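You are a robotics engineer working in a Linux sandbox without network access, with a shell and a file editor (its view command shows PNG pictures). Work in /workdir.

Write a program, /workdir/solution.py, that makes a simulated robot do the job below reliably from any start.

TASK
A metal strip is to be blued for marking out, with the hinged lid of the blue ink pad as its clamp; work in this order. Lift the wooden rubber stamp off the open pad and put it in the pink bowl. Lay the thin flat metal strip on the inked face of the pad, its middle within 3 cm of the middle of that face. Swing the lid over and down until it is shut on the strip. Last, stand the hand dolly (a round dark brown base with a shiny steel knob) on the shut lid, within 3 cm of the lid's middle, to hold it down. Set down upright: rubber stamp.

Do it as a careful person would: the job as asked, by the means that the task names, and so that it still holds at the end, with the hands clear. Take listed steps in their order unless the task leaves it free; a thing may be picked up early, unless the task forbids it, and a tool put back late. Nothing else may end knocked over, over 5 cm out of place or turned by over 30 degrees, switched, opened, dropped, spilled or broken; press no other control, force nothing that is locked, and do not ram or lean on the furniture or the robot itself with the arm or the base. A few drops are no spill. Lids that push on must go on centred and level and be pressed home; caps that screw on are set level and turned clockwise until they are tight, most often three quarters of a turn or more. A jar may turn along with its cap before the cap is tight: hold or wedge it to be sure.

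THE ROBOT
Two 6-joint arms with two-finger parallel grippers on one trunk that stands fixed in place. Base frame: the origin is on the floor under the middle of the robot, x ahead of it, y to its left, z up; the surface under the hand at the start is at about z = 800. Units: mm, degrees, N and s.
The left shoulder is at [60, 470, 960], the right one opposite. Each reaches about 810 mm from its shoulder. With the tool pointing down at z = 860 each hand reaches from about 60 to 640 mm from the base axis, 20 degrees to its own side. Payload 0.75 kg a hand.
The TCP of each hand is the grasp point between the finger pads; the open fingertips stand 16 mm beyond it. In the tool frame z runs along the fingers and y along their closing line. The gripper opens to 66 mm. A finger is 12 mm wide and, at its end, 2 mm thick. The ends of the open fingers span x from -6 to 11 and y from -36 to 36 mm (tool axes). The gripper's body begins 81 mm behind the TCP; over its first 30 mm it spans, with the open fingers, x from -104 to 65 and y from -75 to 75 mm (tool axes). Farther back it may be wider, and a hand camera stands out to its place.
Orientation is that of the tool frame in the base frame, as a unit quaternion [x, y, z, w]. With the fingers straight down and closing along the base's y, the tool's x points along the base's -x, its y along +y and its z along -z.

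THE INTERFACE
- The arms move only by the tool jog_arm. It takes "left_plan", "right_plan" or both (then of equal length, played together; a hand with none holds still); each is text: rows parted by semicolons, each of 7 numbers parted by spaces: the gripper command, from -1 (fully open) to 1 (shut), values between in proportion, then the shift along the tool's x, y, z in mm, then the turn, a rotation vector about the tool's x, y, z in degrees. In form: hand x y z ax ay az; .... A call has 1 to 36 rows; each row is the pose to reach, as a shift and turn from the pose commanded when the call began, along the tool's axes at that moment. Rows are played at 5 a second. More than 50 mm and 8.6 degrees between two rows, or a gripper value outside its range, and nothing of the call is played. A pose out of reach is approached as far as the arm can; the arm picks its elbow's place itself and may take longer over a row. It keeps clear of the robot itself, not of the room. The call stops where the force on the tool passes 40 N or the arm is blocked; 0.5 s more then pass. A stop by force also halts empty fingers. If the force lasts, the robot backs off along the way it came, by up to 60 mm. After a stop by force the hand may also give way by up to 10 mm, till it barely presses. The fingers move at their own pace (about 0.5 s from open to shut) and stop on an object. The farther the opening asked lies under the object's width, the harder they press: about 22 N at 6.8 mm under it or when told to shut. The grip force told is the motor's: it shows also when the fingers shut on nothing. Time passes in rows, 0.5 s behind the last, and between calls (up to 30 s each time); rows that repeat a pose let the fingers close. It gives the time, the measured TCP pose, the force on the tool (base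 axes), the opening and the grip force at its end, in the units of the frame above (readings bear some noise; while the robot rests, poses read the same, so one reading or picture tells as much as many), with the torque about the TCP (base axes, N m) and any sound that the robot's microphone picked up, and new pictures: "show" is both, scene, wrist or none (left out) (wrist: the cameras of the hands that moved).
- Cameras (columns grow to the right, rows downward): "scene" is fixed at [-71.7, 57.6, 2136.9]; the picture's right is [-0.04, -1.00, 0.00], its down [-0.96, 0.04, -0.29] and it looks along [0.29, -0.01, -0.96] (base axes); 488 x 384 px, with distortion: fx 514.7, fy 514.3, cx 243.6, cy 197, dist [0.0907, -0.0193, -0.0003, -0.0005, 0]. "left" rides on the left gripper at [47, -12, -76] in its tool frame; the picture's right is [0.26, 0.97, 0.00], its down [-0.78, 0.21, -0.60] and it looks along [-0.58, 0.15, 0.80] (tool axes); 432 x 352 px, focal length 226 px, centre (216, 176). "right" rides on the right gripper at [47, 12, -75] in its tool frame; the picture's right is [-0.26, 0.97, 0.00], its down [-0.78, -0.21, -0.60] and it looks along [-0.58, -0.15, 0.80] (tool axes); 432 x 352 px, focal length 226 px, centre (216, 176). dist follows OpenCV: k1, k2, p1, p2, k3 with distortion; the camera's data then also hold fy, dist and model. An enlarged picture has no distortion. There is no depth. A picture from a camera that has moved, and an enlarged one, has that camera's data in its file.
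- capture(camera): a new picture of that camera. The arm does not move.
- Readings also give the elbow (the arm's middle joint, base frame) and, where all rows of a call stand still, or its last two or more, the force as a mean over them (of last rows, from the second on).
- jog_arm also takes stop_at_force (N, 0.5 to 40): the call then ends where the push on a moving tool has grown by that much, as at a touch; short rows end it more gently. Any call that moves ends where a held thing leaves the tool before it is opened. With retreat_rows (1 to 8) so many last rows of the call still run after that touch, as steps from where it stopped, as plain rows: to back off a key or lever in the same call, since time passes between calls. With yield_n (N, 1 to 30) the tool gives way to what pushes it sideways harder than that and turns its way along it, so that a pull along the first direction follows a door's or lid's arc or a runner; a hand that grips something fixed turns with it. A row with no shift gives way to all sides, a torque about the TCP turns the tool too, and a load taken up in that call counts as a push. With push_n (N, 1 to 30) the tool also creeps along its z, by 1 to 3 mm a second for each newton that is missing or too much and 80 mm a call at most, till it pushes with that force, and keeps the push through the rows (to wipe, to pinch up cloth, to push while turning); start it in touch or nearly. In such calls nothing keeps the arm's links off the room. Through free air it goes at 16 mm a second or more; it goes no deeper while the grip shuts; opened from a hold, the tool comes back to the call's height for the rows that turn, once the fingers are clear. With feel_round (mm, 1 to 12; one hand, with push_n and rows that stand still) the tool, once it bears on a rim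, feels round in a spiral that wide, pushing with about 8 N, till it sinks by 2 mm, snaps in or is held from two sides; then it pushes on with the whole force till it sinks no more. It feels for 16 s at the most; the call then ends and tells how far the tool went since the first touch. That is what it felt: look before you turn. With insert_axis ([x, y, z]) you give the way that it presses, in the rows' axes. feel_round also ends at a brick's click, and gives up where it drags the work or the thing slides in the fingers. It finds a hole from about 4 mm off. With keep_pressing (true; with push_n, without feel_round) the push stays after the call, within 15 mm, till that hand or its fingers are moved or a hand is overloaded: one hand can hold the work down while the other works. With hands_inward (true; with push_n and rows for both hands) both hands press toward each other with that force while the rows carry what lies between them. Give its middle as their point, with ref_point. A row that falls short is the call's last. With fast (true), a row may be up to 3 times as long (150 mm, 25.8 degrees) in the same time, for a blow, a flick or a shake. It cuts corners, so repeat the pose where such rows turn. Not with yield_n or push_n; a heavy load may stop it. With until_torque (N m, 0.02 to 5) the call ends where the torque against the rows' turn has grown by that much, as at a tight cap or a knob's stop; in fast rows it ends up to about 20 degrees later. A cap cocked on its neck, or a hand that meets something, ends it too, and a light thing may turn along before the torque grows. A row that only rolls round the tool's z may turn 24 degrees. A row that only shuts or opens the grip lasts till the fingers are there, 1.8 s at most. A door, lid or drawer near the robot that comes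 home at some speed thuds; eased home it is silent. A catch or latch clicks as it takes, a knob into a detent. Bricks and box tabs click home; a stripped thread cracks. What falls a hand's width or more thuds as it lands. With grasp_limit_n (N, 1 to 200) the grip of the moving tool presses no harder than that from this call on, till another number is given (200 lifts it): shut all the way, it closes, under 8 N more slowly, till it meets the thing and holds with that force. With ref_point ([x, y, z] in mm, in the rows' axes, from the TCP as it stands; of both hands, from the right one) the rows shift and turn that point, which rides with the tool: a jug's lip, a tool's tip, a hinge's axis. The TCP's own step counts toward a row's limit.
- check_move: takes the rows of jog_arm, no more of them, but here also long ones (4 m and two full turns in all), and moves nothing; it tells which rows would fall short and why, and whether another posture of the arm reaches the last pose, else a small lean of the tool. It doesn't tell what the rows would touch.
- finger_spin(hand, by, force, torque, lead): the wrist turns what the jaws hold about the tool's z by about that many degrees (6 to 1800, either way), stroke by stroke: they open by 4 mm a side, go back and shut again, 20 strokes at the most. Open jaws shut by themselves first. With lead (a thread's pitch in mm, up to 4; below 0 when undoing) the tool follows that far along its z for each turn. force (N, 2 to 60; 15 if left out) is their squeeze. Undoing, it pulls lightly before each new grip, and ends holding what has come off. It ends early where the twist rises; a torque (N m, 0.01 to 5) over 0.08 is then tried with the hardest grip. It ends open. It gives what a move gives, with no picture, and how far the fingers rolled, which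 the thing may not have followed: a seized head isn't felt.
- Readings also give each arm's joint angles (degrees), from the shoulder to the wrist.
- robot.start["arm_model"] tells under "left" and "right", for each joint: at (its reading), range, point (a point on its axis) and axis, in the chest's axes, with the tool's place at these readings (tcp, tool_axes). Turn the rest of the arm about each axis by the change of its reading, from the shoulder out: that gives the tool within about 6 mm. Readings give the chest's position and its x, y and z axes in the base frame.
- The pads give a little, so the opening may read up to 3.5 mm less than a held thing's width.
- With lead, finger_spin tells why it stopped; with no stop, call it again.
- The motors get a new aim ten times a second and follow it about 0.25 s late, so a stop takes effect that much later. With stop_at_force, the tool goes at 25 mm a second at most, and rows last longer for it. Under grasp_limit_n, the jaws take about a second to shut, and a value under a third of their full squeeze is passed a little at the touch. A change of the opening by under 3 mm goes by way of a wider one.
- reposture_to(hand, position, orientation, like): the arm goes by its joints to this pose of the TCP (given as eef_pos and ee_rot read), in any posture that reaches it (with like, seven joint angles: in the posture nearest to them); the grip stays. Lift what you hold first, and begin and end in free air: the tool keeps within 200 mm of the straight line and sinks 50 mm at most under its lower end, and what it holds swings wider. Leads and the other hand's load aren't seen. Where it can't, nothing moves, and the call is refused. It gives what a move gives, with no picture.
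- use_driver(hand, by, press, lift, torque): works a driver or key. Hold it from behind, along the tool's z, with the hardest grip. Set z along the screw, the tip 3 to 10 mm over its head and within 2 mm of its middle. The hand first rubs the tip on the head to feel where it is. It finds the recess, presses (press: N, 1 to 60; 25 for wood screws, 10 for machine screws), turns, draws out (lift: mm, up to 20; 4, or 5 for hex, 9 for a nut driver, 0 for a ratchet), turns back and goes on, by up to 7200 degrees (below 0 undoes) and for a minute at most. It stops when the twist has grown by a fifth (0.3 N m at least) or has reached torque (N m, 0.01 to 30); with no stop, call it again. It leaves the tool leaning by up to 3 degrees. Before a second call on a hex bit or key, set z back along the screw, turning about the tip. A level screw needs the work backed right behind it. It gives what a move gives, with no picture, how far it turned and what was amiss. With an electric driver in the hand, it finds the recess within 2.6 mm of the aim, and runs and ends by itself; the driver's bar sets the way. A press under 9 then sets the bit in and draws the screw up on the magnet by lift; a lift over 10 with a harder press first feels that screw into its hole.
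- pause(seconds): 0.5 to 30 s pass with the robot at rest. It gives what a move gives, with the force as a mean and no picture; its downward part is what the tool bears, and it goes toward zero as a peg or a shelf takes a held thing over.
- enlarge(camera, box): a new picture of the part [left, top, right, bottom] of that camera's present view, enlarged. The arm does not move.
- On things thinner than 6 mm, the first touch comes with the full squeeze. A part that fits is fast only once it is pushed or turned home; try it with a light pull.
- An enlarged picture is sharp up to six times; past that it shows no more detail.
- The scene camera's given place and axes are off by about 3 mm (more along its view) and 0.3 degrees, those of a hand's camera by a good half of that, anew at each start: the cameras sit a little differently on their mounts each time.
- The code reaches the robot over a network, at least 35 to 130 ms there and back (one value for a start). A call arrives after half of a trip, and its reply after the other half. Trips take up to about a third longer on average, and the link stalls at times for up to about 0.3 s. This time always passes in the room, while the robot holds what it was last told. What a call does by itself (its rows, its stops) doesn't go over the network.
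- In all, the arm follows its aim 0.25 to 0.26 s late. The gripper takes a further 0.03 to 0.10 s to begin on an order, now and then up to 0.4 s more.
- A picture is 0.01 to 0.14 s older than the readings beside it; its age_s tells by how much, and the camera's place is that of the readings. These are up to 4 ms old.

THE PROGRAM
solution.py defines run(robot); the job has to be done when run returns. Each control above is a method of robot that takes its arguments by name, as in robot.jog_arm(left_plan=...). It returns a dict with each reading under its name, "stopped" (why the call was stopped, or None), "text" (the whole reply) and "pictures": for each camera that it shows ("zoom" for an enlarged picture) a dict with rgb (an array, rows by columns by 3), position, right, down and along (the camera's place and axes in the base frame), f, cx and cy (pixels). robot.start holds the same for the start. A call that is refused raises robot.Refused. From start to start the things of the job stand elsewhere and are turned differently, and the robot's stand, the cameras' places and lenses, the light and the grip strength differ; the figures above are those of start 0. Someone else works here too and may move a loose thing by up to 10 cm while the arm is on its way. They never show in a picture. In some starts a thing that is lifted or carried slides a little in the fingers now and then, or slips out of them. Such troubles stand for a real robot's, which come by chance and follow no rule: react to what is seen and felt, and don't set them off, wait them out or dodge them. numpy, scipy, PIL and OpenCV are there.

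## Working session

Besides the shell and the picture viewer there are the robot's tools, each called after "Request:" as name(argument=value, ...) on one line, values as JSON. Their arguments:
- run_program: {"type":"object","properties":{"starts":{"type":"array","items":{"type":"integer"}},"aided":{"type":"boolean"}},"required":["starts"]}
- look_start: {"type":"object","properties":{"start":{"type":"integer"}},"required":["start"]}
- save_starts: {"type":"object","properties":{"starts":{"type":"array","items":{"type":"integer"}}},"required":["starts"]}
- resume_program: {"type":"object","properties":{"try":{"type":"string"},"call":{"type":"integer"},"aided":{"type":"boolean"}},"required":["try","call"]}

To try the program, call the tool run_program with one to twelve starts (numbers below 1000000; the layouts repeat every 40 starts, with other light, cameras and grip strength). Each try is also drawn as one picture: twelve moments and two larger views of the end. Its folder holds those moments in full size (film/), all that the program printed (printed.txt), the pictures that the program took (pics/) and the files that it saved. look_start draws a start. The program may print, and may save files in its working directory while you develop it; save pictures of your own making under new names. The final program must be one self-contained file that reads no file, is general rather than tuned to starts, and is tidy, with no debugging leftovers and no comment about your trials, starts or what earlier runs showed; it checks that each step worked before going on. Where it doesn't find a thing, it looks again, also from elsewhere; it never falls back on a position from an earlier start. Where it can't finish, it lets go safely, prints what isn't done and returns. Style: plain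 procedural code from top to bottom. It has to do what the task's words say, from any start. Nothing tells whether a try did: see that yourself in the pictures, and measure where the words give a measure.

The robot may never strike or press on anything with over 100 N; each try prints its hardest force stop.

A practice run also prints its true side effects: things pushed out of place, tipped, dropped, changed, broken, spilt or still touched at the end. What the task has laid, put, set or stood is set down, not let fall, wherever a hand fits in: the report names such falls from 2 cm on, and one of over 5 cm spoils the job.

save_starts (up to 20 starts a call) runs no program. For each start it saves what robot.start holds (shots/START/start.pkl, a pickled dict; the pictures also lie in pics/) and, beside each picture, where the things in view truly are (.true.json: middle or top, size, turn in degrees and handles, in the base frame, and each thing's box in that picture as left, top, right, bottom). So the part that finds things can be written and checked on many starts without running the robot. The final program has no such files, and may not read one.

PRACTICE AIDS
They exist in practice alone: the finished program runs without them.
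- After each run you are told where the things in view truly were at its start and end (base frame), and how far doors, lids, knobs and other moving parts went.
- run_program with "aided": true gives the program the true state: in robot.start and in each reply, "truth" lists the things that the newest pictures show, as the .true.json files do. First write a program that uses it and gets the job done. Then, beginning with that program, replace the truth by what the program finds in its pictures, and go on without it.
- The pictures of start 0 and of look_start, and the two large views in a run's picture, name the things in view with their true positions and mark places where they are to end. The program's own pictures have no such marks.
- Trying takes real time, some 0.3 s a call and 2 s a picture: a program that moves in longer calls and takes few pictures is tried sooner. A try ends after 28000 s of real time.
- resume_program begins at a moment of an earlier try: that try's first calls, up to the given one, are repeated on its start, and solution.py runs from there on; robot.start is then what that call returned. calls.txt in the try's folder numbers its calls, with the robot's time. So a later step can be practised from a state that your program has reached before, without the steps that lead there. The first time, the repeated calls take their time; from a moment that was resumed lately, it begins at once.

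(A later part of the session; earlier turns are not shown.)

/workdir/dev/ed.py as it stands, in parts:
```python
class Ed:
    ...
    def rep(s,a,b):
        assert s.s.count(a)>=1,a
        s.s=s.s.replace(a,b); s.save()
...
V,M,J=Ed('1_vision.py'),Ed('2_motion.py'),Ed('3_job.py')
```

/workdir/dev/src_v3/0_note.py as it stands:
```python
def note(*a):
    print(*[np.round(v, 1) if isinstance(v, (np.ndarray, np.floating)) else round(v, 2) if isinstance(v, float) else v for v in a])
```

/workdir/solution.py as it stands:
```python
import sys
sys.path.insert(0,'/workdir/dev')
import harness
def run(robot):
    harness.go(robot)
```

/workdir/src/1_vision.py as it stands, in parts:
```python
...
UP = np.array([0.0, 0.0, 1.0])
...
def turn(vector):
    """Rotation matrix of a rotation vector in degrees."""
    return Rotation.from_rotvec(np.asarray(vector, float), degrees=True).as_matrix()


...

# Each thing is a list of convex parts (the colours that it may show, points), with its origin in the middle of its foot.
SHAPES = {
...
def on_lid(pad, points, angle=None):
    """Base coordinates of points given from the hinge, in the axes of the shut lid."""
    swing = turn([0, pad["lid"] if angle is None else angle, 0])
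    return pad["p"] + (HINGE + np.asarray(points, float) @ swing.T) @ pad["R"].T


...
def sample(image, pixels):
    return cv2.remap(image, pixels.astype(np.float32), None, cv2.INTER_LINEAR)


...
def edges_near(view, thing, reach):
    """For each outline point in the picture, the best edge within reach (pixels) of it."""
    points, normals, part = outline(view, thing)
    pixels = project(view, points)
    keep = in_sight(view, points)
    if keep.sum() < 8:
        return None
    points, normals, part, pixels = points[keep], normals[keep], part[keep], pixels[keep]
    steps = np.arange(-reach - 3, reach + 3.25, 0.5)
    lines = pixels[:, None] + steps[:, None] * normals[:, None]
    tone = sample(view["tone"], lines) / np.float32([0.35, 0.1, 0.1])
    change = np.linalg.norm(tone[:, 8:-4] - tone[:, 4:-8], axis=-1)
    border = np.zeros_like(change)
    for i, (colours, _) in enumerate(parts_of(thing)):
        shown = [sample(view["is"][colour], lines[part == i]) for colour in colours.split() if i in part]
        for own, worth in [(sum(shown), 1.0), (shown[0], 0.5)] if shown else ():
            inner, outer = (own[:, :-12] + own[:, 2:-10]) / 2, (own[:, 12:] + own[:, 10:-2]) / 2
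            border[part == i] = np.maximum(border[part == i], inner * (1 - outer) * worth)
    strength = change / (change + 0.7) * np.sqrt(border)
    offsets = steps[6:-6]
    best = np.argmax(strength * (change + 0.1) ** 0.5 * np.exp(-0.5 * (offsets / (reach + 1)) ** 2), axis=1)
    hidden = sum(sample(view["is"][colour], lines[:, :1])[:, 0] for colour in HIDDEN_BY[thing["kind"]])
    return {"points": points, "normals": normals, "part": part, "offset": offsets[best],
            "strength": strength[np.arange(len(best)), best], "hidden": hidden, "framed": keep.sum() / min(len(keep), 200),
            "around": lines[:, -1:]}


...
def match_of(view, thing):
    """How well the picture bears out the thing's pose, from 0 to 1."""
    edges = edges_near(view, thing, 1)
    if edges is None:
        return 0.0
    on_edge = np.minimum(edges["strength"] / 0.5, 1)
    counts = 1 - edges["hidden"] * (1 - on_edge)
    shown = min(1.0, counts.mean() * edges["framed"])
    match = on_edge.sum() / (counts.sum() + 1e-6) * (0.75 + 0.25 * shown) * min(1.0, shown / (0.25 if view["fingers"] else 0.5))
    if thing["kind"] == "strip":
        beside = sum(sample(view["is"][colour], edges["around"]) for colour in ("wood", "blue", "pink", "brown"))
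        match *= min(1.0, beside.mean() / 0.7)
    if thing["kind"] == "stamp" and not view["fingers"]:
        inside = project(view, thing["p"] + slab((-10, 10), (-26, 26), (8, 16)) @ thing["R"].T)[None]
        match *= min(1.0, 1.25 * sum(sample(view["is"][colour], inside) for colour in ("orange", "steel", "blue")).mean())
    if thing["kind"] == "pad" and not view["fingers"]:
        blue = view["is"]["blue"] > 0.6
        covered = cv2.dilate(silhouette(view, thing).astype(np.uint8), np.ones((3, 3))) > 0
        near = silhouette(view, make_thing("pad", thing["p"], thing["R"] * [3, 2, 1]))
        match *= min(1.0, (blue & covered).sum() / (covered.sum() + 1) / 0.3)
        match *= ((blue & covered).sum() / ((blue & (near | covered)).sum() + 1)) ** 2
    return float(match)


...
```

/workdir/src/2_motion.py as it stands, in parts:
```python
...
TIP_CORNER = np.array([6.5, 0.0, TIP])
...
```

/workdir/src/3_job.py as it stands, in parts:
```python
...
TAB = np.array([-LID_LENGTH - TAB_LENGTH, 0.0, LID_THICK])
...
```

```bash
cd /workdir && sed -n 331,660p src/3_job.py; cat dev/harness.py; cat dev/odd.sh
```

```text
def check_hold(rig, hand, view):
    """Measure how the thing now sits in the fingers. True if it is still there."""
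    if not still_holds(rig, hand):
        note("  LOST")
        return False
    arm, pose = rig[hand], tool_pose(rig, hand)
    seen = fit(view, from_tool(arm["held"], pose), [4, 4, 4, 6, 6, 6, 0], (12, 8, 5, 3, 2))
    note("  hold", in_tool(seen, pose)["p"] + in_tool(seen, pose)["R"] @ GRIP_POINT[seen["kind"]], turn_of(in_tool(seen, pose)["R"] @ arm["held"]["R"].T), seen["match"], rig["now"][hand + "_width"])
    if seen["match"] > GOOD_MATCH:
        arm["held"] = in_tool(seen, pose)
    return True


def load_points(held):
    """Points on the gripper and on what it holds, in tool axes."""
    load = points_of(held)
    return np.vstack([gripper_points(held["width"]), load, (load + np.roll(load, 1, 0)) / 2])


def lift_off(rig, hand):
    """Raise the held thing a little and draw it back from under whatever overhangs it."""
    pose, held = raised(tool_pose(rig, hand), 10), rig[hand]["held"]
    bodies, points = obstacles(rig, [held["kind"], "pad"]), load_points(held)
    end = max((backed(pose, back) for back in (10, 25, 40, 55)),
              key=lambda end: min(14, *(clearance(bodies, points, raised(end, rise)) for rise in range(0, 100, 10))))
    move(rig, hand, [pose, end], 8)


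def let_hang(rig, hand, spot):
    """Take a toppled thing by its knob to above a spot and ease the grip until it swings upright."""
    arm, start = rig[hand], tool_pose(rig, hand)
    stages = [swung(arm["held"], share) for share in np.linspace(0, 1, 9)]
    place, axes = spot + UP * (20 + GRIP_POINT[arm["held"]["kind"]][2]), turn(swing_to(start[1][:, 2], -UP)) @ start[1]
    _, end = min((strain(arm, [(place, turn(UP * yaw) @ axes)]) + abs(yaw) / 30, yaw) for yaw in range(-165, 181, 15))
    path = [start] + route(arm, start, (place, turn(UP * end) @ axes), 15)
    points = np.vstack([load_points(held) for held in stages[::4]])
    move(rig, hand, clear_path(obstacles(rig, [arm["held"]["kind"]]), points, path), 12)
    for force in (14, 8, 5, 3, 2, 1):
        if not jog(rig, hand, [(0.0, np.zeros(3), np.zeros(3))] * 15, grasp_limit_n=force):
            break
        view, pose = hand_view(rig, hand), tool_pose(rig, hand)
        seen = max((fit(view, from_tool(held, pose), [3, 3, 3, 6, 6, 6, 0], (12, 8, 5, 3, 2)) for held in stages),
                   key=lambda thing: thing["match"])
        note("  hang", force, tilt_of(seen), seen["match"], rig["now"][hand + "_width"], TRUTH(seen["kind"]))
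        arm["held"] = in_tool(seen, pose)
        if seen["match"] > FAIR_MATCH and tilt_of(seen) < 15:
            break
    jog(rig, hand, [(0.0, np.zeros(3), np.zeros(3))] * 4, grasp_limit_n=200)


def carry_to(rig, hand, goal, pad):
    """Carry the held thing to above the goal, keeping it low. Returns the hand's view if it gets there with it."""
    held, start = rig[hand]["held"], tool_pose(rig, hand)
    put, bodies = plan_put(rig, hand, held, held["width"], goal, pad), obstacles(rig, [held["kind"]])
    if not put:
        return None
    above = raised(put_pose(held, put["R"], goal, pad), HOVER[held["kind"]])
    path = detour(rig[hand], bodies, start, above, put_pose(held, put["R"], UP * (TABLE + 22))[0][2])
    arrived = move(rig, hand, clear_path(bodies, load_points(held), path), 20)
    view = hand_view(rig, hand)
    return view if check_hold(rig, hand, view) and arrived else None


def set_down(rig, hand, goal, pad):
    """Lower the held thing onto the goal. True if it comes to rest there."""
    held = rig[hand]["held"]
    put = plan_put(rig, hand, held, held["width"], goal, pad)
    pose = put_pose(held, put["R"] if put else tool_pose(rig, hand)[1], goal, pad)
    settle(rig, hand, raised(pose, 8), 3, 10, [(np.r_[pose[0][:2], tool_pose(rig, hand)[0][2]], pose[1])])
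    touched = still_holds(rig, hand) and touch_down(rig, hand, tool_pose(rig, hand)[0][2] - pose[0][2] + 14)
    miss = tool_pose(rig, hand)[0] - pose[0]
    note("  touch", touched, miss, "tilt", tilt_of(from_tool(held, tool_pose(rig, hand))))
    return touched and still_holds(rig, hand) and np.hypot(*miss[:2]) < 12 and miss[2] < 12


def let_go(rig, hand, extra):
    """Open the fingers a little and draw the hand back."""
    set_fingers(rig, hand, min(OPEN, rig["now"][hand + "_width"] + extra), 4)
    move(rig, hand, [stand_off(tool_pose(rig, hand), 60)], 12)
    rig[hand].update(opening=OPEN, held=None)


def deliver(rig, hand, kind):
    """Set the held thing down on its base, looking for that anew if it isn't seen there. True if it rests on it."""
    before = None
    for _ in range(3):
        base, held = rig["things"].get(BASE[kind]), rig[hand]["held"]
        if not base or not held or not plan_put(rig, hand, held, held["width"], goal_on(base, kind), base):
            break
        view = carry_to(rig, hand, goal_on(base, kind), base)
        unmoved = before and flat_distance(base["p"], before["p"]) < 5
        seen, before = view and (sight(view, base) or unmoved and base), base
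        if seen and set_down(rig, hand, goal_on(seen, kind), seen):
            rig["fell"].discard(kind)
            return True
        if still_holds(rig, hand):
            survey(rig)
            check_hold(rig, hand, hand_view(rig, hand))
    return False


def put_aside(rig, hand, wished=()):
    """Set the held thing down on a wished spot, else on a free one nearby, else right under the hand."""
    held, tries = rig[hand]["held"], 0
    for spot in [*wished, *free_spots(rig, rig["wide"], tool_pose(rig, hand)[0])] if held else ():
        if tries < 3 and still_holds(rig, hand) and plan_put(rig, hand, held, held["width"], spot):
            tries += 1
            if carry_to(rig, hand, spot, None) and set_down(rig, hand, spot, None):
                return
    if still_holds(rig, hand):
        touch_down(rig, hand, 250)


def bring(rig, kind):
    """One try at bringing a thing to its base, or to where the other hand can take it over."""
    thing, base = rig["things"][kind], rig["things"][BASE[kind]]
    plan = plan_carry(rig, thing, goal_on(base, kind), base)
    if not plan or plan["cost"] > 80 or tilt_of(thing) > 10:
        relay = plan_relay(rig, thing, goal_on(base, kind), base)
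        plan = relay if relay and tilt_of(thing) > 10 else cheapest([plan, relay])
    if not plan:
        return
    hand = plan["hand"]
    if pick(rig, thing, plan):
        lift_off(rig, hand)
        if tilt_of(thing) > 10:
            let_hang(rig, hand, plan["goal"])
        check_hold(rig, hand, hand_view(rig, hand))
        if plan.get("relay"):
            put_aside(rig, hand, [plan["goal"]])
        elif not deliver(rig, hand, kind):
            put_aside(rig, hand)
    else:
        rig["failed"].append((kind, holding_pose(thing, plan["held"])[1]))
    let_go(rig, hand, RELEASE[kind])


# ---------------------------------------------------------------- the lid

UPRIGHT, AJAR, SHUT = 100.0, 45.0, 8.0
TAB = np.array([-LID_LENGTH - TAB_LENGTH, 0.0, LID_THICK])


def slope_of(pad, direction):
    """The angle of the lid at which it is parallel to a direction that points down along it."""
    local = direction @ pad["R"]
    return np.degrees(np.arctan2(-local[2], local[0]))


def hook_path(pad, R):
    """Poses in which the open fingers straddle the lid's tab, and the far one draws the lid upright.

    That finger rises along the tab as it goes; a level pull would drag the light pad over the table.
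    """
    parallel = slope_of(pad, R[:, 2])
    along, outward = (pad["R"] @ turn([0, parallel, 0])).T[[0, 2]]
    tip = R @ [2.5, OPEN / 2 * np.sign(R[:, 1] @ outward), TIP]
    across = np.radians(np.clip(pad["lid"] - parallel, 10, 90))
    overlap = np.clip(((OPEN - 3) * np.cos(across) - LID_THICK - 3) / np.sin(across), 10, 26)
    overlap = min(overlap, (on_lid(pad, TAB)[2] - TABLE - 6) / -along[2])
    swing = np.clip(pad["lid"] - 85, 15, 35)
    stages = [(0, -20, 12), (0, 4, 10), (0, overlap, 3), (swing / 2, (overlap + 9) / 2, 0), (swing, 9, 0)]
    return [(on_lid(pad, TAB, pad["lid"] - by) + along * past + outward * gap - tip, R) for by, past, gap in stages]


def push_pose(pad, R, angle, overlap, gap):
    """The pose in which the shut fingers reach overlap mm past the lid's tab, gap mm off it."""
    flank = R @ [-FLANK, 0, 1]
    parallel = slope_of(pad, flank)
    offset = turn([0, min(angle - parallel, 0), 0]) @ (flank @ pad["R"]) * overlap + turn([0, min(angle, parallel), 0]) @ UP * gap
    return on_lid(pad, TAB, angle) + pad["R"] @ offset - R @ TIP_CORNER, R


def push_path(pad, R):
    """Poses in which the shut fingers get behind the lid's tab and follow it down to just above the pad."""
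    behind = [push_pose(pad, R, pad["lid"], 18, gap) for gap in (16, 4)]
    return [stand_off(behind[0], 25), *behind] + [
        push_pose(pad, R, pad["lid"] * (1 - share) + min(5, pad["lid"]) * share, 16 + 10 * share, 0)
        for share in np.linspace(0.1, 1, 10)]


def plan_lid(rig):
    """The hand and the tool's axes for the next stroke, with the fingers as steep as the arm allows."""
    pad, bodies = rig["things"]["pad"], obstacles(rig, ["pad", "lid", "strip"])
    hooking = pad["lid"] > UPRIGHT
    choices = []
    for hand in HANDS:
        for lean in range(0, 64, 4):
            for aside in range(-96, 97, 12) if lean else [0]:
                z = tool_axes(azimuth_to(rig, hand, pad["p"]) + aside, lean)[:, 2]
                square = unit(np.cross(pad["R"][:, 1], z))
                if hooking:
                    cost = 2 * max(0.0, pad["lid"] - 40 - slope_of(pad, z)) + lean ** 2 / 70
                    choices += [(cost, hand, np.c_[np.cross(y, z), y, z]) for y in (square, -square)]
                else:
                    cost = max(0.0, 90 - slope_of(pad, z)) / 2 + lean ** 2 / 70
                    choices.append((cost, hand, np.c_[square, np.cross(z, square), z]))
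    best, stroke, points = None, hook_path if hooking else push_path, gripper_points(OPEN if hooking else 0)
    for cost, hand, R in sorted(choices, key=lambda choice: choice[0]):
        if best and best["cost"] <= cost:
            break
        path = stroke(pad, R)
        cost += strain(rig[hand], path[:3] + path[:2:-3]) + shyness(rig, "lid", R)
        if np.isfinite(cost):
            cost += crowding(min(clearance(bodies, points, pose) for pose in path[::2]))
            best = cheapest([best, {"cost": cost, "hand": hand, "R": R, "stroke": stroke}])
    return best


def face_lid(rig):
    """Plan a stroke and bring its hand near; plan anew if that hand sees the lid at another angle."""
    for _ in range(3):
        plan, pad = plan_lid(rig), rig["things"]["pad"]
        if not plan:
            break
        hand, start = plan["hand"], backed(plan["stroke"](pad, plan["R"])[0], 50)
        note("lid", plan["stroke"].__name__, hand, plan["cost"], "z", plan["R"][:, 2] * 100, "x", plan["R"][:, 0] * 100, slope_of(pad, plan["R"][:, 2]), TRUTH())
        seen = approach(rig, hand, start) and sight(hand_view(rig, hand), pad, any_lid=True)
        if not seen:
            rig["failed"].append(("lid", plan["R"]))
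            break
        rig["things"]["pad"] = seen
        if abs(seen["lid"] - pad["lid"]) < 10:
            return plan
        park(rig, hand)
    return None


def swing_lid(rig):
    """One stroke toward shutting the lid: hook it upright, or push it down from there."""
    plan = face_lid(rig)
    if not plan:
        return
    pad, hand, R, stroke = rig["things"]["pad"], plan["hand"], plan["R"], plan["stroke"]
    pushing = stroke is push_path
    if pushing:
        set_fingers(rig, hand, 0.0)
    path = stroke(pad, R)
    went = settle(rig, hand, path[1], 2.5, 10, path[:1])
    if went:
        path = stroke(sight(hand_view(rig, hand), pad) or pad, R)
        went = settle(rig, hand, path[2], 1.5, 4) and move(rig, hand, path[3:], 4 if pushing else 2.5)
    pressed = went and pushing and touch_down(rig, hand, 18)
    note("  end", went, pressed, tool_pose(rig, hand)[0] - path[-1][0], TRUTH())
    if not went:
        rig["failed"].append(("lid", R))
    move(rig, hand, [(stand_off if pushing else backed)(tool_pose(rig, hand), 50)], 12)
    rig[hand]["opening"] = OPEN
    if pressed:
        set_fingers(rig, hand, OPEN)
        seen = sight(hand_view(rig, hand), dict(pad, lid=0.0), any_lid=True)
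        rig["done"]["lid"] = not seen or seen["lid"] < SHUT


# ---------------------------------------------------------------- the job

MOST_TRIES = 8
STEPS = {"stamp": "the stamp does not stand in the bowl", "strip": "the strip does not lie on the pad",
         "lid": "the lid is not shut", "dolly": "the dolly does not stand on the lid"}


def steps_left(rig):
    """The steps that are not done, in their order. Where a thing is out of sight, its last verdict stands."""
    pad, bowl, stamp, strip, dolly = (rig["things"].get(kind) for kind in KINDS)
    done = rig["done"]
    if stamp and bowl:
        done["stamp"] = flat_distance(stamp["p"], bowl["p"]) < 30 and tilt_of(stamp) < 10
    if strip and pad:
        margin = 4 if done.get("strip") else 0
        corners = np.abs((points_of(strip) - pad["p"]) @ pad["R"])[:, :2]
        done["strip"] = flat_distance(strip["p"], pad["p"]) < 22 + margin and (corners - margin < (35, 54)).all()
    if pad:
        weighted = dolly and flat_distance(dolly["p"], pad["p"]) < 45
        done["lid"] = done.get("lid") and (pad["lid"] < AJAR or weighted)
    if dolly and pad:
        done["dolly"] = flat_distance(dolly["p"], pad["p"]) < 20 and tilt_of(dolly) < 10
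    return [step for step in STEPS if not done.get(step) or step in rig["fell"]]


def try_step(rig, step):
    """Make sure of the things that the step needs, have one go at it and look at the outcome."""
    needed = ["pad"] if step == "lid" else [BASE[step], step]
    for kind in needed:
        if rig["things"].get(kind, {"match": 0})["match"] < SURE_MATCH:
            look_around(rig, kind)
    if step not in steps_left(rig):
        return
    if all(kind in rig["things"] for kind in needed):
        if step == "lid":
            swing_lid(rig)
        else:
            bring(rig, step)
    survey(rig)


def free_hands(rig):
    """Set down whatever is held and take both hands out of the way."""
    for hand in HANDS:
        if rig[hand]["held"]:
            put_aside(rig, hand)
            let_go(rig, hand, 10)
        park(rig, hand)


def run(robot):
    rig = make_rig(robot)
    tries = dict.fromkeys(STEPS, 0)
    survey(rig)
    while (left := steps_left(rig)) and tries[left[0]] < MOST_TRIES:
        tries[left[0]] += 1
        note("STEP", left[0], tries[left[0]], "clock", rig["now"]["clock"])
        try:
            try_step(rig, left[0])
        except robot.Refused as refusal:
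            print("A call was refused:", refusal)
            free_hands(rig)
            survey(rig)
        if tries[left[0]] > MOST_TRIES / 2:
            rig["fell"].discard(left[0])
    for step in left:
        print("Not done:", STEPS[step])
import pickle,io,contextlib,traceback,numpy as np,sys,os,re,glob
np.set_printoptions(suppress=True,linewidth=200)
class Spy:
    def __init__(s,r,first=None):
        s.r=r; s.start=r.start; s.Refused=r.Refused
        if 'arm_model' not in s.start: s.start={**first,**r.start}
        s.log=[('start',{},s.start)]
    def __getattr__(s,n):
        f=getattr(s.r,n)
        def g(**k):
            o=f(**k); s.log.append((n,k,o))
            if o.get('stopped'): print('!! stopped',len(s.log)-1,o['stopped'])
            for l in o['text'].split('\n'):
                if n=='jog_arm' and not l.startswith(('clock','left_','right_','chest')) and 'joints allow' not in l and not l.startswith(('stops so far','stopped in')): print('!!',len(s.log)-1,l[:170])
            return o
        return g
def truth(robot,kind=None):
    if 'truth' not in robot.start: return ''
    T=robot.capture(camera='scene')['truth']; T=T['things'] if isinstance(T,dict) and 'things' in T else T
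    if isinstance(T,dict): T=[t for v in T.values() for t in (v['things'] if isinstance(v,dict) else v)]
    T={t['name']:t for t in T}
    if kind:
        n=[k for k in T if {'stamp':'stamp','dolly':'dolly','strip':'offcut'}[kind] in k]
        return [(T[k].get('centre'),T[k].get('yaw'),T[k].get('tilt')) for k in n]
    a,b=T.get('ink pad',{}),T.get('ink pad lid',{})
    return a.get('centre'),a.get('yaw'),a.get('tilt'),b.get('now')
def record(ns,index,rec):
    """note every hand view's pose and every sighting, for offline tests"""
    def light(v): return {k:v[k] for k in ('p','R','fingers','located','tint')}
    hv,si,ch=ns['hand_view'],ns['sight'],ns['check_hold']
    def hand_view(rig,hand):
        cor=lambda:ns['correction'](rig[hand],ns['read_angles'](rig,hand)); before=cor()
        v=hv(rig,hand); v['index']=index()
        rec.append(dict(what='view',i=v['index'],hand=hand,view=light(v),before=before,after=cor(),things=dict(rig['things']),held=rig[hand].get('held'),tool=ns['tool_pose'](rig,hand))); return v
    def sight(view,thing,*a,**k):
        r=si(view,thing,*a,**k); rec.append(dict(what='sight',i=view['index'],view=light(view),thing=thing,seen=r)); return r
    ns.update(hand_view=hand_view,sight=sight)
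def go(robot,extra=None):
    first=None
    if 'arm_model' not in robot.start:
        n=re.search(r'start(\d+)',os.getcwd()).group(1)
        first=pickle.load(open(sorted(glob.glob(f'/workdir/runs/*_start{n}/log.pkl'))[-1],'rb'))[0][2]
    spy=Spy(robot,first); ns={'SPY':spy,'TRUTH':lambda k=None:truth(robot,k)}
    src=''.join(open(f).read() for f in sorted(glob.glob('/workdir/src/*.py')))
    open('all.py','w').write(src); rec=[]
    with open('debug.txt','w') as f, contextlib.redirect_stdout(f):
        try:
            exec(compile(src,'all.py','exec'),ns)
            record(ns,lambda:len(spy.log)-1,rec)
            if extra: exec(extra,ns)
            ns['run'](spy)
        except Exception: traceback.print_exc(file=f); traceback.print_exc(limit=-1)
    pickle.dump(spy.log,open('log.pkl','wb')); pickle.dump(rec,open('rec.pkl','wb'))
#!/bin/bash
# only the odd lines of runs: odd.sh 027
for d in runs/$1*; do echo "== $d: $(grep STEP $d/debug.txt | awk '{printf "%s ", $2}')"; grep -h "^!!\|LOST\|around\|Not done\|Traceback\|Error\|refused\|hang\|touch False\|end False" $d/debug.txt | grep -v "heard: thud" | cut -c1-150 | head -${2:-8}
awk '/^  sight/{m=0; for(i=NF;i>0;i--) if ($i ~ /\]$/) {m=$(i+1); break}; if (m<0.62) print "  weak", $0}' $d/debug.txt | cut -c1-120 | head -4; done
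```

```bash
cd /workdir && cp solution.py dev/stub.py && cp -r src dev/src_v4 && cat > dev/build.py <<'EOF'
import ast,glob,re,sys
src=''.join(open(f).read() for f in sorted(glob.glob('/workdir/src/[1-9]*.py')))
lines=[l for l in src.split('\n') if not l.strip().startswith('note(')]
src='\n'.join(lines)
tree=ast.parse(src)
out=sys.argv[1] if len(sys.argv)>1 else '/workdir/solution.py'
open(out,'w').write(src)
for i,l in enumerate(lines,1):
    if len(l)>120: print('long',i,len(l),l.strip()[:60])
    if 'note(' in l or 'TRUTH' in l: print('debug',i,l)
names=[n for n in ast.walk(tree) if isinstance(n,ast.Name)]
loaded={n.id for n in names if isinstance(n.ctx,ast.Load)}
for n in tree.body:
    if isinstance(n,ast.FunctionDef):
        if n.name not in loaded and n.name!='run': print('unused function',n.name)
        st={m.id for m in ast.walk(n) if isinstance(m,ast.Name) and isinstance(m.ctx,ast.Store)}|{a.arg for a in n.args.args}
        ld={m.id for m in ast.walk(n) if isinstance(m,ast.Name) and isinstance(m.ctx,ast.Load)}
        for v in st-ld-{'_'}: print('unused local',n.name,v)
    elif isinstance(n,ast.Assign):
        for m in ast.walk(n):
            if isinstance(m,ast.Name) and isinstance(m.ctx,ast.Store) and m.id not in loaded: print('unused global',m.id)
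import builtins
defined={n.name for n in ast.walk(tree) if isinstance(n,ast.FunctionDef)}|{n.id for n in names if isinstance(n.ctx,ast.Store)}|{a.arg for a in ast.walk(tree) if isinstance(a,ast.arg)}|{(a.asname or a.name) for a in ast.walk(tree) if isinstance(a,ast.alias)}|{h.name for h in ast.walk(tree) if isinstance(h,ast.ExceptHandler)}
print('undefined',loaded-defined-set(dir(builtins)))
print(len(lines),'lines')
EOF
python dev/build.py /tmp/sol.py; cat runs/028_start45/debug.txt | cut -c1-150 | head -60; cat dev/ed.py
```

```text
long 64 121 # Each thing is a list of convex parts (the colours that it 
long 248 123 "strength": strength[np.arange(len(best)), best], "hidden": 
long 267 128 match = on_edge.sum() / (counts.sum() + 1e-6) * (0.75 + 0.25
long 273 122 match *= min(1.0, 1.25 * sum(sample(view["is"][colour], insi
long 1271 130 offset = turn([0, min(angle - parallel, 0), 0]) @ (flank @ p
undefined set()
1420 lines
  scene pad [505.5 158.2 800. ] -0.0 119.51 0.87
  scene bowl [619.7 -71.4 800. ] -0.0 0.0 1.0
  scene stamp [495.3 159.1 813. ] 180.0 0.0 0.99
  scene strip [584.5 300.5 800. ] 0.2 0.0 1.0
  scene dolly [386.  -43.7 800. ] -0.0 0.0 1.0
STEP stamp 1 clock 5.8
pick stamp left 50.0 z [   0.   -0. -100.] 28.0 54.0 [400.  80. 800.]
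  locate left 331 [ 5.6 -4.3  2. ] [ 5.6 -4.3  2. ] [-0.1 -1.5 -0.3]
  locate left 327 [-0.  -0.3 -0.1] [ 5.5 -4.5  1.8] [-0.  -1.5 -0.2]
  sight stamp [ 0.4 -0.1 -0.3] [ 0.  -0.   0.2] 0.99
  locate left 102 [-0.3  0.1  0.1] [ 5.3 -4.5  1.9] [-0.  -1.4 -0.4]
  sight stamp [-1.   0.2  1.2] [0.  0.  0.4] 0.93
  miss [-0.4 -1.7  1.5]
  width 25.7 32.1
  locate left 158 [ 0.1 -0.   0.1] [ 5.4 -4.5  2.1] [-0.  -1.5 -0.4]
  hold [ 2.6 -0.8  1. ] [-0.2 -0.5  1.5] 0.77 26.0
  locate left 139 [ 0.8 -0.5  0.1] [ 5.7 -5.8  2.1] [-0.4 -1.4 -0.3]
  hold [1.8 0.1 1.3] [-1.7 -2.1 -0.4] 0.83 26.0
  touch True [ 0.6 -0.5  1.6] tilt 0.4
  scene pad [506.2 159.4 800. ] -0.4 119.77 0.88
  scene bowl [619.7 -71.4 800. ] -0.0 0.0 1.0
  scene stamp [396.9  79.2 800. ] -13.6 0.0 0.99
  scene strip [584.5 300.5 800. ] 0.2 0.0 1.0
  scene dolly [386.  -43.7 800. ] -0.0 0.0 1.0
STEP stamp 2 clock 46.1
pick stamp right 40.0 z [ 33.6  54.8 -76.6] 28.0 54.0 [619.7 -71.4 804. ]
  locate right 253 [ 7.  -0.7 -2.3] [ 7.  -0.7 -2.3] [-2.  -1.7  0.7]
  locate right 218 [-0.  -0.   0.1] [ 4.9  0.6 -2.6] [-1.9 -1.5  1.3]
  sight stamp [-0.7 -0.8  0.4] [-0.   0.  -0.4] 0.87
  locate right 135 [-0.3 -0.3 -0.2] [ 4.3  0.5 -2.7] [-1.9 -1.4  1.3]
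  sight stamp [ 0.2  0.5 -0.7] [ 0.  -0.   0.4] 0.87
  miss [ 1.2  1.4 -1.4]
  width 27.9 32.1
  locate right 173 [-0.   0.  -0.1] [ 4.5  0.4 -2.8] [-1.9 -1.4  1.3]
  hold [3.2 1.  5.7] [ 1.9 -1.7 -1.2] 0.86 27.9
  locate right 117 [1.5 2.7 1. ] [ 6.6  1.4 -2.7] [-2.3 -0.7  0.8]
  hold [3.4 0.7 7. ] [ 4.6 -0.6 -2.6] 0.71 27.6
  sight bowl [ 0.4 -0.7 -1.4] [-0. -0.  0.] 0.8
  touch True [ 1.1  2.2 -0.7] tilt 0.8
  scene pad [506.1 159.4 800. ] -0.4 119.75 0.88
  scene bowl [622.4 -72.2 800. ] 0.0 0.0 1.0
  scene stamp [622.5 -71.9 804. ] 141.9 0.0 0.99
  scene strip [584.5 300.5 800. ] -179.7 0.0 1.0
  scene dolly [385.9 -43.7 800. ] -0.0 0.0 1.0
STEP strip 1 clock 82.0
pick strip left 6.7 z [   0.   -0. -100.] 16.0 42.0 [506.1 159.4 813. ]
  locate left 458 [-0.1 -1.6 -0.2] [ 5.5 -4.5  2. ] [ 0.5 -1.4 -0.2]
  locate left 287 [-0.1 -0.1  0.1] [ 5.4 -4.7  2.1] [ 0.5 -1.4 -0.4]
  sight strip [-0.2  0.5  0.5] [-0.  -0.  -0.1] 1.0
  locate left 91 [-0.2 -0.2 -0.3] [ 5.1 -5.   1.8] [ 0.4 -1.4 -0.5]
  sight strip [-0.1 -0.  -0. ] [-0. -0. -0.] 0.01
  scene pad [506.2 159.4 800. ] -0.4 119.72 0.87
  scene bowl [622.4 -72.2 800. ] 0.0 0.0 1.0
  scene stamp [622.5 -71.9 804. ] 141.9 0.0 0.99
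  scene strip [600.6 376.8 800. ] 177.6 0.0 1.0
  scene dolly [386.  -43.7 800. ] -0.0 0.0 1.0
STEP strip 2 clock 105.5
pick strip left 9.3 z [   0.    0. -100.] 16.0 42.0 [506.2 159.4 813. ]
  locate left 329 [-0.1 -0.7 -0.1] [ 2.2 -3.   1.7] [ 0.8 -1.3 -0.3]
  locate left 230 [-0.   0.  -0.1] [ 2.3 -3.   1.6] [ 0.7 -1.3 -0.3]
class Ed:
    def __init__(s,p): s.p='/workdir/src/'+p; s.s=open(s.p).read()
    def rep(s,a,b):
        assert s.s.count(a)>=1,a
        s.s=s.s.replace(a,b); s.save()
    def span(s,a,b,new):
        i=s.s.index(a); j=s.s.index(b,i) if b else len(s.s); s.s=s.s[:i]+new+s.s[j:]; s.save()
    def save(s): open(s.p,'w').write(s.s)
V,M,J=Ed('1_vision.py'),Ed('2_motion.py'),Ed('3_job.py')
```

```bash
cd /workdir && cat > /tmp/e.py <<'EOF'
exec(open('/workdir/dev/ed.py').read())
V.rep("# Each thing is a list of convex parts (the colours that it may show, points), with its origin in the middle of its foot.","# Each thing is a list of convex parts (the colours that it may show, points); its origin is the middle of its foot.")
V.rep('''            "strength": strength[np.arange(len(best)), best], "hidden": hidden, "framed": keep.sum() / min(len(keep), 200),
            "around": lines[:, -1:]}''','''            "strength": strength[np.arange(len(best)), best], "hidden": hidden,
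            "framed": keep.sum() / min(len(keep), 200), "around": lines[:, -1:]}''')
V.rep('''    match = on_edge.sum() / (counts.sum() + 1e-6) * (0.75 + 0.25 * shown) * min(1.0, shown / (0.25 if view["fingers"] else 0.5))
''','''    match = on_edge.sum() / (counts.sum() + 1e-6) * (0.75 + 0.25 * shown)
    match *= min(1.0, shown / (0.25 if view["fingers"] else 0.5))
''')
V.rep('''        match *= min(1.0, 1.25 * sum(sample(view["is"][colour], inside) for colour in ("orange", "steel", "blue")).mean())
''','''        filled = sum(sample(view["is"][colour], inside) for colour in ("orange", "steel", "blue"))
        match *= min(1.0, 1.25 * filled.mean())
''')
J.rep('''    offset = turn([0, min(angle - parallel, 0), 0]) @ (flank @ pad["R"]) * overlap + turn([0, min(angle, parallel), 0]) @ UP * gap
    return on_lid(pad, TAB, angle) + pad["R"] @ offset - R @ TIP_CORNER, R''','''    along = turn([0, min(angle - parallel, 0), 0]) @ (flank @ pad["R"])
    outward = turn([0, min(angle, parallel), 0]) @ UP
    return on_lid(pad, TAB, angle) + pad["R"] @ (along * overlap + outward * gap) - R @ TIP_CORNER, R''')
EOF
python /tmp/e.py && python dev/build.py && cp solution.py dev/final_v1.py && python -c "import solution"
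```

```text
undefined set()
1423 lines
```

Request:
run_program(starts=[100,101,102,103,104,107,108,109,110,111,112,113])

```text
start 100: the program ran to its end; ended at 196 s after 136 calls; force stops 1, the hardest at 45 N; side effects: none; picture: runs/029_start100/film.png
truly, at the start (base frame, mm): rubber stamp middle [390.0, 184.0, 851.0], turned -90.0 degrees; pink bowl top [586.0, 24.0, 804.0], turned -169.0 degrees; aluminium offcut middle [249.0, 318.0, 801.0], turned -90.0 degrees; ink pad middle [400.0, 184.0, 806.0], turned -90.0 degrees; ink pad lid middle [461.0, 184.0, 841.0], turned to 120.6 degrees (shut 0.0, open 170.0); hand dolly middle [315.0, 80.0, 831.0], turned 0.0 degrees; large loaf tin set middle [645.0, -500.0, 855.0], turned -90.0 degrees; wood chip middle [550.0, 354.0, 802.0], turned -90.0 degrees
truly, at the end (base frame, mm): rubber stamp middle [588.0, 24.0, 842.0], turned -70.0 degrees; ink pad middle [400.0, 184.0, 806.0], turned -90.0 degrees; ink pad lid middle [399.0, 184.0, 817.0], turned to 0.7 degrees (shut 0.0, open 170.0); hand dolly middle [402.0, 184.0, 850.0], turned 14.0 degrees; wood chip middle [550.0, 354.0, 802.0], turned -90.0 degrees; large loaf tin set middle [645.0, -500.0, 855.0], turned -90.0 degrees
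truly, parts that move: ink pad lid turns from 0 (shut) to 170 (open) degrees: 120.6 at the start, 0.1 to 121 on the way, 0.7 at the end

start 101: the program ran to its end; ended at 217 s after 162 calls; force stops 0; side effects: none; picture: runs/029_start101/film.png
truly, at the start (base frame, mm): rubber stamp middle [440.0, 117.0, 851.0], turned -90.0 degrees; pink bowl top [628.0, -69.0, 804.0], turned 31.0 degrees; aluminium offcut middle [436.0, 296.0, 801.0], turned -90.0 degrees; ink pad middle [450.0, 117.0, 806.0], turned -90.0 degrees; ink pad lid middle [511.0, 117.0, 841.0], turned to 120.6 degrees (shut 0.0, open 170.0); hand dolly middle [368.0, -157.0, 831.0], turned -102.0 degrees; pink bowl middle [628.0, -69.0, 828.0], turned 31.0 degrees; wood chip middle [600.0, 287.0, 802.0], turned -90.0 degrees
truly, at the end (base frame, mm): rubber stamp middle [629.0, -66.0, 842.0], turned -112.0 degrees; ink pad middle [445.0, 115.0, 806.0], turned -90.0 degrees; ink pad lid middle [445.0, 115.0, 817.0], turned to 0.6 degrees (shut 0.0, open 170.0); hand dolly middle [444.0, 115.0, 850.0], turned -81.0 degrees
truly, parts that move: ink pad lid turns from 0 (shut) to 170 (open) degrees: 120.6 at the start, 0.3 to 122.4 on the way, 0.6 at the end

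start 102: the program ran to its end; ended at 186 s after 133 calls; force stops 0; side effects: none; picture: runs/029_start102/film.png
truly, at the start (base frame, mm): rubber stamp middle [479.0, -50.0, 851.0], turned -90.0 degrees; pink bowl top [655.0, -196.0, 804.0], turned -149.0 degrees; aluminium offcut middle [441.0, 109.0, 801.0], turned -90.0 degrees; ink pad middle [489.0, -50.0, 806.0], turned -90.0 degrees; ink pad lid middle [550.0, -50.0, 841.0], turned to 120.6 degrees (shut 0.0, open 170.0); hand dolly middle [343.0, -186.0, 831.0], turned 34.0 degrees; pink bowl middle [655.0, -196.0, 828.0], turned -149.0 degrees
truly, at the end (base frame, mm): rubber stamp middle [645.0, -198.0, 842.0], turned -110.0 degrees; pink bowl top [655.0, -200.0, 804.0], turned -148.0 degrees; aluminium offcut middle [481.0, -56.0, 814.0], turned -72.0 degrees; ink pad middle [485.0, -52.0, 806.0], turned -90.0 degrees; ink pad lid middle [484.0, -52.0, 817.0], turned to 0.6 degrees (shut 0.0, open 170.0); hand dolly middle [489.0, -52.0, 850.0], turned -7.0 degrees
truly, parts that move: ink pad lid turns from 0 (shut) to 170 (open) degrees: 120.6 at the start, 0.3 to 123.2 on the way, 0.6 at the end

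start 103: the program ran to its end; ended at 177 s after 128 calls; force stops 0; side effects: none; picture: runs/029_start103/film.png
truly, at the start (base frame, mm): rubber stamp middle [474.0, 50.0, 851.0], turned -90.0 degrees; pink bowl top [670.0, -169.0, 804.0], turned 107.0 degrees; aluminium offcut middle [555.0, 231.0, 801.0], turned -90.0 degrees; ink pad middle [484.0, 50.0, 806.0], turned -90.0 degrees; ink pad lid middle [545.0, 50.0, 841.0], turned to 120.6 degrees (shut 0.0, open 170.0); hand dolly middle [358.0, -161.0, 831.0], turned -118.0 degrees; pink bowl middle [670.0, -169.0, 828.0], turned 107.0 degrees
truly, at the end (base frame, mm): rubber stamp middle [671.0, -166.0, 842.0], turned -116.0 degrees; pink bowl top [670.0, -169.0, 804.0], turned 107.0 degrees; ink pad middle [484.0, 49.0, 806.0], turned -90.0 degrees; ink pad lid middle [483.0, 49.0, 817.0], turned to 0.6 degrees (shut 0.0, open 170.0); hand dolly middle [482.0, 51.0, 850.0], turned -133.0 degrees
truly, parts that move: ink pad lid turns from 0 (shut) to 170 (open) degrees: 120.6 at the start, 0.3 to 120.8 on the way, 0.6 at the end

start 104: the program ran to its end; ended at 205 s after 141 calls; force stops 0; side effects: none; picture: runs/029_start104/film.png
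truly, at the start (base frame, mm): rubber stamp middle [328.0, 50.0, 851.0], turned -90.0 degrees; pink bowl top [542.0, -162.0, 804.0], turned -36.0 degrees; aluminium offcut middle [355.0, 267.0, 801.0], turned -90.0 degrees; ink pad middle [338.0, 50.0, 806.0], turned -90.0 degrees; ink pad lid middle [399.0, 50.0, 841.0], turned to 120.6 degrees (shut 0.0, open 170.0); hand dolly middle [272.0, -195.0, 831.0], turned -111.0 degrees; wood chip middle [488.0, 220.0, 802.0], turned -90.0 degrees; pink bowl middle [542.0, -162.0, 828.0], turned -36.0 degrees
truly, at the end (base frame, mm): rubber stamp middle [540.0, -158.0, 842.0], turned -120.0 degrees; ink pad middle [337.0, 50.0, 806.0], turned -90.0 degrees; ink pad lid middle [336.0, 50.0, 817.0], turned to 0.7 degrees (shut 0.0, open 170.0); hand dolly middle [339.0, 52.0, 850.0], turned -121.0 degrees; wood chip middle [488.0, 220.0, 802.0], turned -90.0 degrees; large loaf tin set middle [645.0, -500.0, 855.0], turned -90.0 degrees
truly, parts that move: ink pad lid turns from 0 (shut) to 170 (open) degrees: 120.6 at the start, 0.6 to 121.8 on the way, 0.7 at the end

start 107: the program ran to its end; ended at 210 s after 145 calls; force stops 0; side effects: none; picture: runs/029_start107/film.png
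truly, at the start (base frame, mm): rubber stamp middle [277.0, 0.0, 851.0], turned -90.0 degrees; pink bowl top [474.0, -180.0, 804.0], turned 45.0 degrees; aluminium offcut middle [209.0, 268.0, 801.0], turned -90.0 degrees; ink pad middle [287.0, 0.0, 806.0], turned -90.0 degrees; ink pad lid middle [348.0, 0.0, 841.0], turned to 120.6 degrees (shut 0.0, open 170.0); hand dolly middle [220.0, -221.0, 831.0], turned -27.0 degrees; wood chip middle [437.0, 170.0, 802.0], turned -90.0 degrees; pink bowl middle [474.0, -180.0, 828.0], turned 45.0 degrees
truly, at the end (base frame, mm): rubber stamp middle [473.0, -176.0, 842.0], turned -119.0 degrees; pink bowl top [474.0, -180.0, 804.0], turned 45.0 degrees; ink pad middle [286.0, -1.0, 806.0], turned -89.0 degrees; ink pad lid middle [286.0, -1.0, 817.0], turned to 0.6 degrees (shut 0.0, open 170.0); hand dolly middle [285.0, 2.0, 850.0], turned -20.0 degrees; wood chip middle [437.0, 170.0, 802.0], turned -90.0 degrees; pink bowl middle [474.0, -180.0, 828.0], turned 45.0 degrees; large loaf tin set middle [645.0, -550.0, 855.0], turned -90.0 degrees
truly, parts that move: ink pad lid turns from 0 (shut) to 170 (open) degrees: 120.6 at the start, 0.4 to 121.1 on the way, 0.6 at the end

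start 108: the program ran to its end; ended at 201 s after 143 calls; force stops 0; side effects: none; picture: runs/029_start108/film.png
truly, at the start (base frame, mm): rubber stamp middle [440.0, 144.0, 851.0], turned -90.0 degrees; pink bowl top [598.0, -147.0, 804.0], turned -116.0 degrees; aluminium offcut middle [453.0, 280.0, 801.0], turned -90.0 degrees; ink pad middle [450.0, 144.0, 806.0], turned -90.0 degrees; ink pad lid middle [511.0, 144.0, 841.0], turned to 120.6 degrees (shut 0.0, open 170.0); hand dolly middle [273.0, -66.0, 831.0], turned 100.0 degrees; pink bowl middle [598.0, -147.0, 828.0], turned -116.0 degrees; wood chip middle [600.0, 314.0, 802.0], turned -90.0 degrees
truly, at the end (base frame, mm): rubber stamp middle [599.0, -147.0, 842.0], turned -137.0 degrees; pink bowl top [598.0, -147.0, 804.0], turned -115.0 degrees; ink pad middle [449.0, 145.0, 806.0], turned -90.0 degrees; ink pad lid middle [449.0, 145.0, 817.0], turned to 0.7 degrees (shut 0.0, open 170.0); hand dolly middle [452.0, 144.0, 850.0], turned 130.0 degrees
truly, parts that move: ink pad lid turns from 0 (shut) to 170 (open) degrees: 120.6 at the start, 0.4 to 121.1 on the way, 0.7 at the end

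start 109: the program ran to its end; ended at 195 s after 135 calls; force stops 0; side effects: none; picture: runs/029_start109/film.png
truly, at the start (base frame, mm): rubber stamp middle [406.0, 50.0, 851.0], turned -90.0 degrees; pink bowl top [578.0, -119.0, 804.0], turned 175.0 degrees; aluminium offcut middle [387.0, 187.0, 801.0], turned -90.0 degrees; ink pad middle [416.0, 50.0, 806.0], turned -90.0 degrees; ink pad lid middle [477.0, 50.0, 841.0], turned to 120.6 degrees (shut 0.0, open 170.0); hand dolly middle [391.0, -68.0, 831.0], turned -58.0 degrees; wood chip middle [566.0, 220.0, 802.0], turned -90.0 degrees; pink bowl middle [578.0, -119.0, 828.0], turned 175.0 degrees
truly, at the end (base frame, mm): rubber stamp middle [578.0, -117.0, 842.0], turned -112.0 degrees; ink pad middle [412.0, 50.0, 806.0], turned -91.0 degrees; ink pad lid middle [412.0, 50.0, 817.0], turned to 0.6 degrees (shut 0.0, open 170.0); hand dolly middle [414.0, 54.0, 850.0], turned -55.0 degrees
truly, parts that move: ink pad lid turns from 0 (shut) to 170 (open) degrees: 120.6 at the start, 0.2 to 123.2 on the way, 0.6 at the end

start 110: the program ran to its end; ended at 194 s after 140 calls; force stops 0; side effects: none; picture: runs/029_start110/film.png
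truly, at the start (base frame, mm): rubber stamp middle [326.0, 0.0, 851.0], turned -90.0 degrees; pink bowl top [551.0, -207.0, 804.0], turned -38.0 degrees; aluminium offcut middle [357.0, 292.0, 801.0], turned -90.0 degrees; ink pad middle [336.0, 0.0, 806.0], turned -90.0 degrees; ink pad lid middle [397.0, 0.0, 841.0], turned to 120.6 degrees (shut 0.0, open 170.0); hand dolly middle [275.0, -223.0, 831.0], turned 6.0 degrees; pink bowl middle [551.0, -207.0, 828.0], turned -38.0 degrees; wood chip middle [486.0, 170.0, 802.0], turned -90.0 degrees
truly, at the end (base frame, mm): rubber stamp middle [553.0, -210.0, 842.0], turned -123.0 degrees; pink bowl top [551.0, -207.0, 804.0], turned -38.0 degrees; ink pad middle [334.0, 0.0, 806.0], turned -90.0 degrees; ink pad lid middle [333.0, 0.0, 817.0], turned to 0.6 degrees (shut 0.0, open 170.0); hand dolly middle [334.0, 3.0, 850.0], turned 17.0 degrees; wood chip middle [486.0, 170.0, 802.0], turned -90.0 degrees; pink bowl middle [551.0, -207.0, 828.0], turned -38.0 degrees
truly, parts that move: ink pad lid turns from 0 (shut) to 170 (open) degrees: 120.6 at the start, 0.3 to 122.4 on the way, 0.6 at the end

start 111: the program ran to its end; ended at 183 s after 131 calls; force stops 0; side effects: none; picture: runs/029_start111/film.png
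truly, at the start (base frame, mm): rubber stamp middle [402.0, 100.0, 851.0], turned -90.0 degrees; pink bowl top [577.0, -52.0, 804.0], turned 39.0 degrees; aluminium offcut middle [298.0, 215.0, 801.0], turned -90.0 degrees; ink pad middle [412.0, 100.0, 806.0], turned -90.0 degrees; ink pad lid middle [473.0, 100.0, 841.0], turned to 120.6 degrees (shut 0.0, open 170.0); hand dolly middle [289.0, -100.0, 831.0], turned 127.0 degrees; wood chip middle [562.0, 270.0, 802.0], turned -90.0 degrees; pink bowl middle [577.0, -52.0, 828.0], turned 39.0 degrees
truly, at the end (base frame, mm): rubber stamp middle [578.0, -52.0, 842.0], turned -111.0 degrees; pink bowl top [578.0, -51.0, 804.0], turned 39.0 degrees; ink pad middle [413.0, 101.0, 806.0], turned -90.0 degrees; ink pad lid middle [412.0, 101.0, 817.0], turned to 0.6 degrees (shut 0.0, open 170.0); hand dolly middle [414.0, 99.0, 850.0], turned 148.0 degrees; wood chip middle [562.0, 270.0, 802.0], turned -90.0 degrees
truly, parts that move: ink pad lid turns from 0 (shut) to 170 (open) degrees: 120.6 at the start, 0.4 to 123.2 on the way, 0.6 at the end

start 112: the program ran to its end; ended at 169 s after 125 calls; force stops 0; side effects: none; picture: runs/029_start112/film.png
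truly, at the start (base frame, mm): rubber stamp middle [390.0, 12.0, 851.0], turned -90.0 degrees; pink bowl top [582.0, -150.0, 804.0], turned 148.0 degrees; aluminium offcut middle [509.0, 151.0, 801.0], turned -90.0 degrees; ink pad middle [400.0, 12.0, 806.0], turned -90.0 degrees; ink pad lid middle [461.0, 12.0, 841.0], turned to 120.6 degrees (shut 0.0, open 170.0); hand dolly middle [390.0, -124.0, 831.0], turned 180.0 degrees; wood chip middle [550.0, 182.0, 802.0], turned -90.0 degrees; pink bowl middle [582.0, -150.0, 828.0], turned 148.0 degrees
truly, at the end (base frame, mm): rubber stamp middle [581.0, -148.0, 842.0], turned -110.0 degrees; pink bowl top [582.0, -150.0, 804.0], turned 148.0 degrees; ink pad middle [397.0, 12.0, 806.0], turned -90.0 degrees; ink pad lid middle [396.0, 12.0, 817.0], turned to 0.6 degrees (shut 0.0, open 170.0); hand dolly middle [400.0, 15.0, 850.0], turned 148.0 degrees; large loaf tin set middle [645.0, -500.0, 855.0], turned -90.0 degrees
truly, parts that move: ink pad lid turns from 0 (shut) to 170 (open) degrees: 120.6 at the start, 0.6 to 123.8 on the way, 0.6 at the end

start 113: the program ran to its end; ended at 162 s after 122 calls; force stops 0; side effects: none; picture: runs/029_start113/film.png
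truly, at the start (base frame, mm): rubber stamp middle [282.0, 0.0, 851.0], turned -90.0 degrees; pink bowl top [372.0, -190.0, 804.0], turned -90.0 degrees; aluminium offcut middle [360.0, 144.0, 801.0], turned -90.0 degrees; ink pad middle [292.0, 0.0, 806.0], turned -90.0 degrees; ink pad lid middle [353.0, 0.0, 841.0], turned to 120.6 degrees (shut 0.0, open 170.0); hand dolly middle [239.0, -119.0, 831.0], turned 74.0 degrees; pink bowl middle [372.0, -190.0, 828.0], turned -90.0 degrees; wood chip middle [442.0, 170.0, 802.0], turned -90.0 degrees
truly, at the end (base frame, mm): rubber stamp middle [370.0, -189.0, 842.0], turned -114.0 degrees; pink bowl top [372.0, -190.0, 804.0], turned -90.0 degrees; ink pad middle [300.0, 6.0, 806.0], turned -91.0 degrees; ink pad lid middle [299.0, 6.0, 816.0], turned to 0.5 degrees (shut 0.0, open 170.0); hand dolly middle [301.0, 10.0, 850.0], turned 73.0 degrees; pink bowl middle [372.0, -190.0, 828.0], turned -90.0 degrees; wood chip middle [442.0, 170.0, 802.0], turned -90.0 degrees; large loaf tin set middle [645.0, -550.0, 855.0], turned -90.0 degrees
truly, parts that move: ink pad lid turns from 0 (shut) to 170 (open) degrees: 120.6 at the start, 0.2 to 121.8 on the way, 0.5 at the end
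```

```bash
cd /workdir && ls runs/029_start100 runs/029_start100/film | head -40; cat runs/029_*/printed.txt | head; cut -c1-200 runs/029_start100/calls.txt | grep -n -i "stop" | head; head -5 runs/029_start100/calls.txt | cut -c1-200
```

```text
runs/029_start100:
calls.txt
film
film.png
pics
printed.txt
solution.py

runs/029_start100/film:
00_0s.png
01_18s.png
02_35s.png
03_47s.png
04_62s.png
05_81s.png
06_94s.png
07_111s.png
08_135s.png
09_164s.png
10_183s.png
11_196s.png
1 2.2 s jog_arm
2 4.0 s jog_arm
3 4.2 s capture
4 5.2 s enlarge
5 5.6 s enlarge
```

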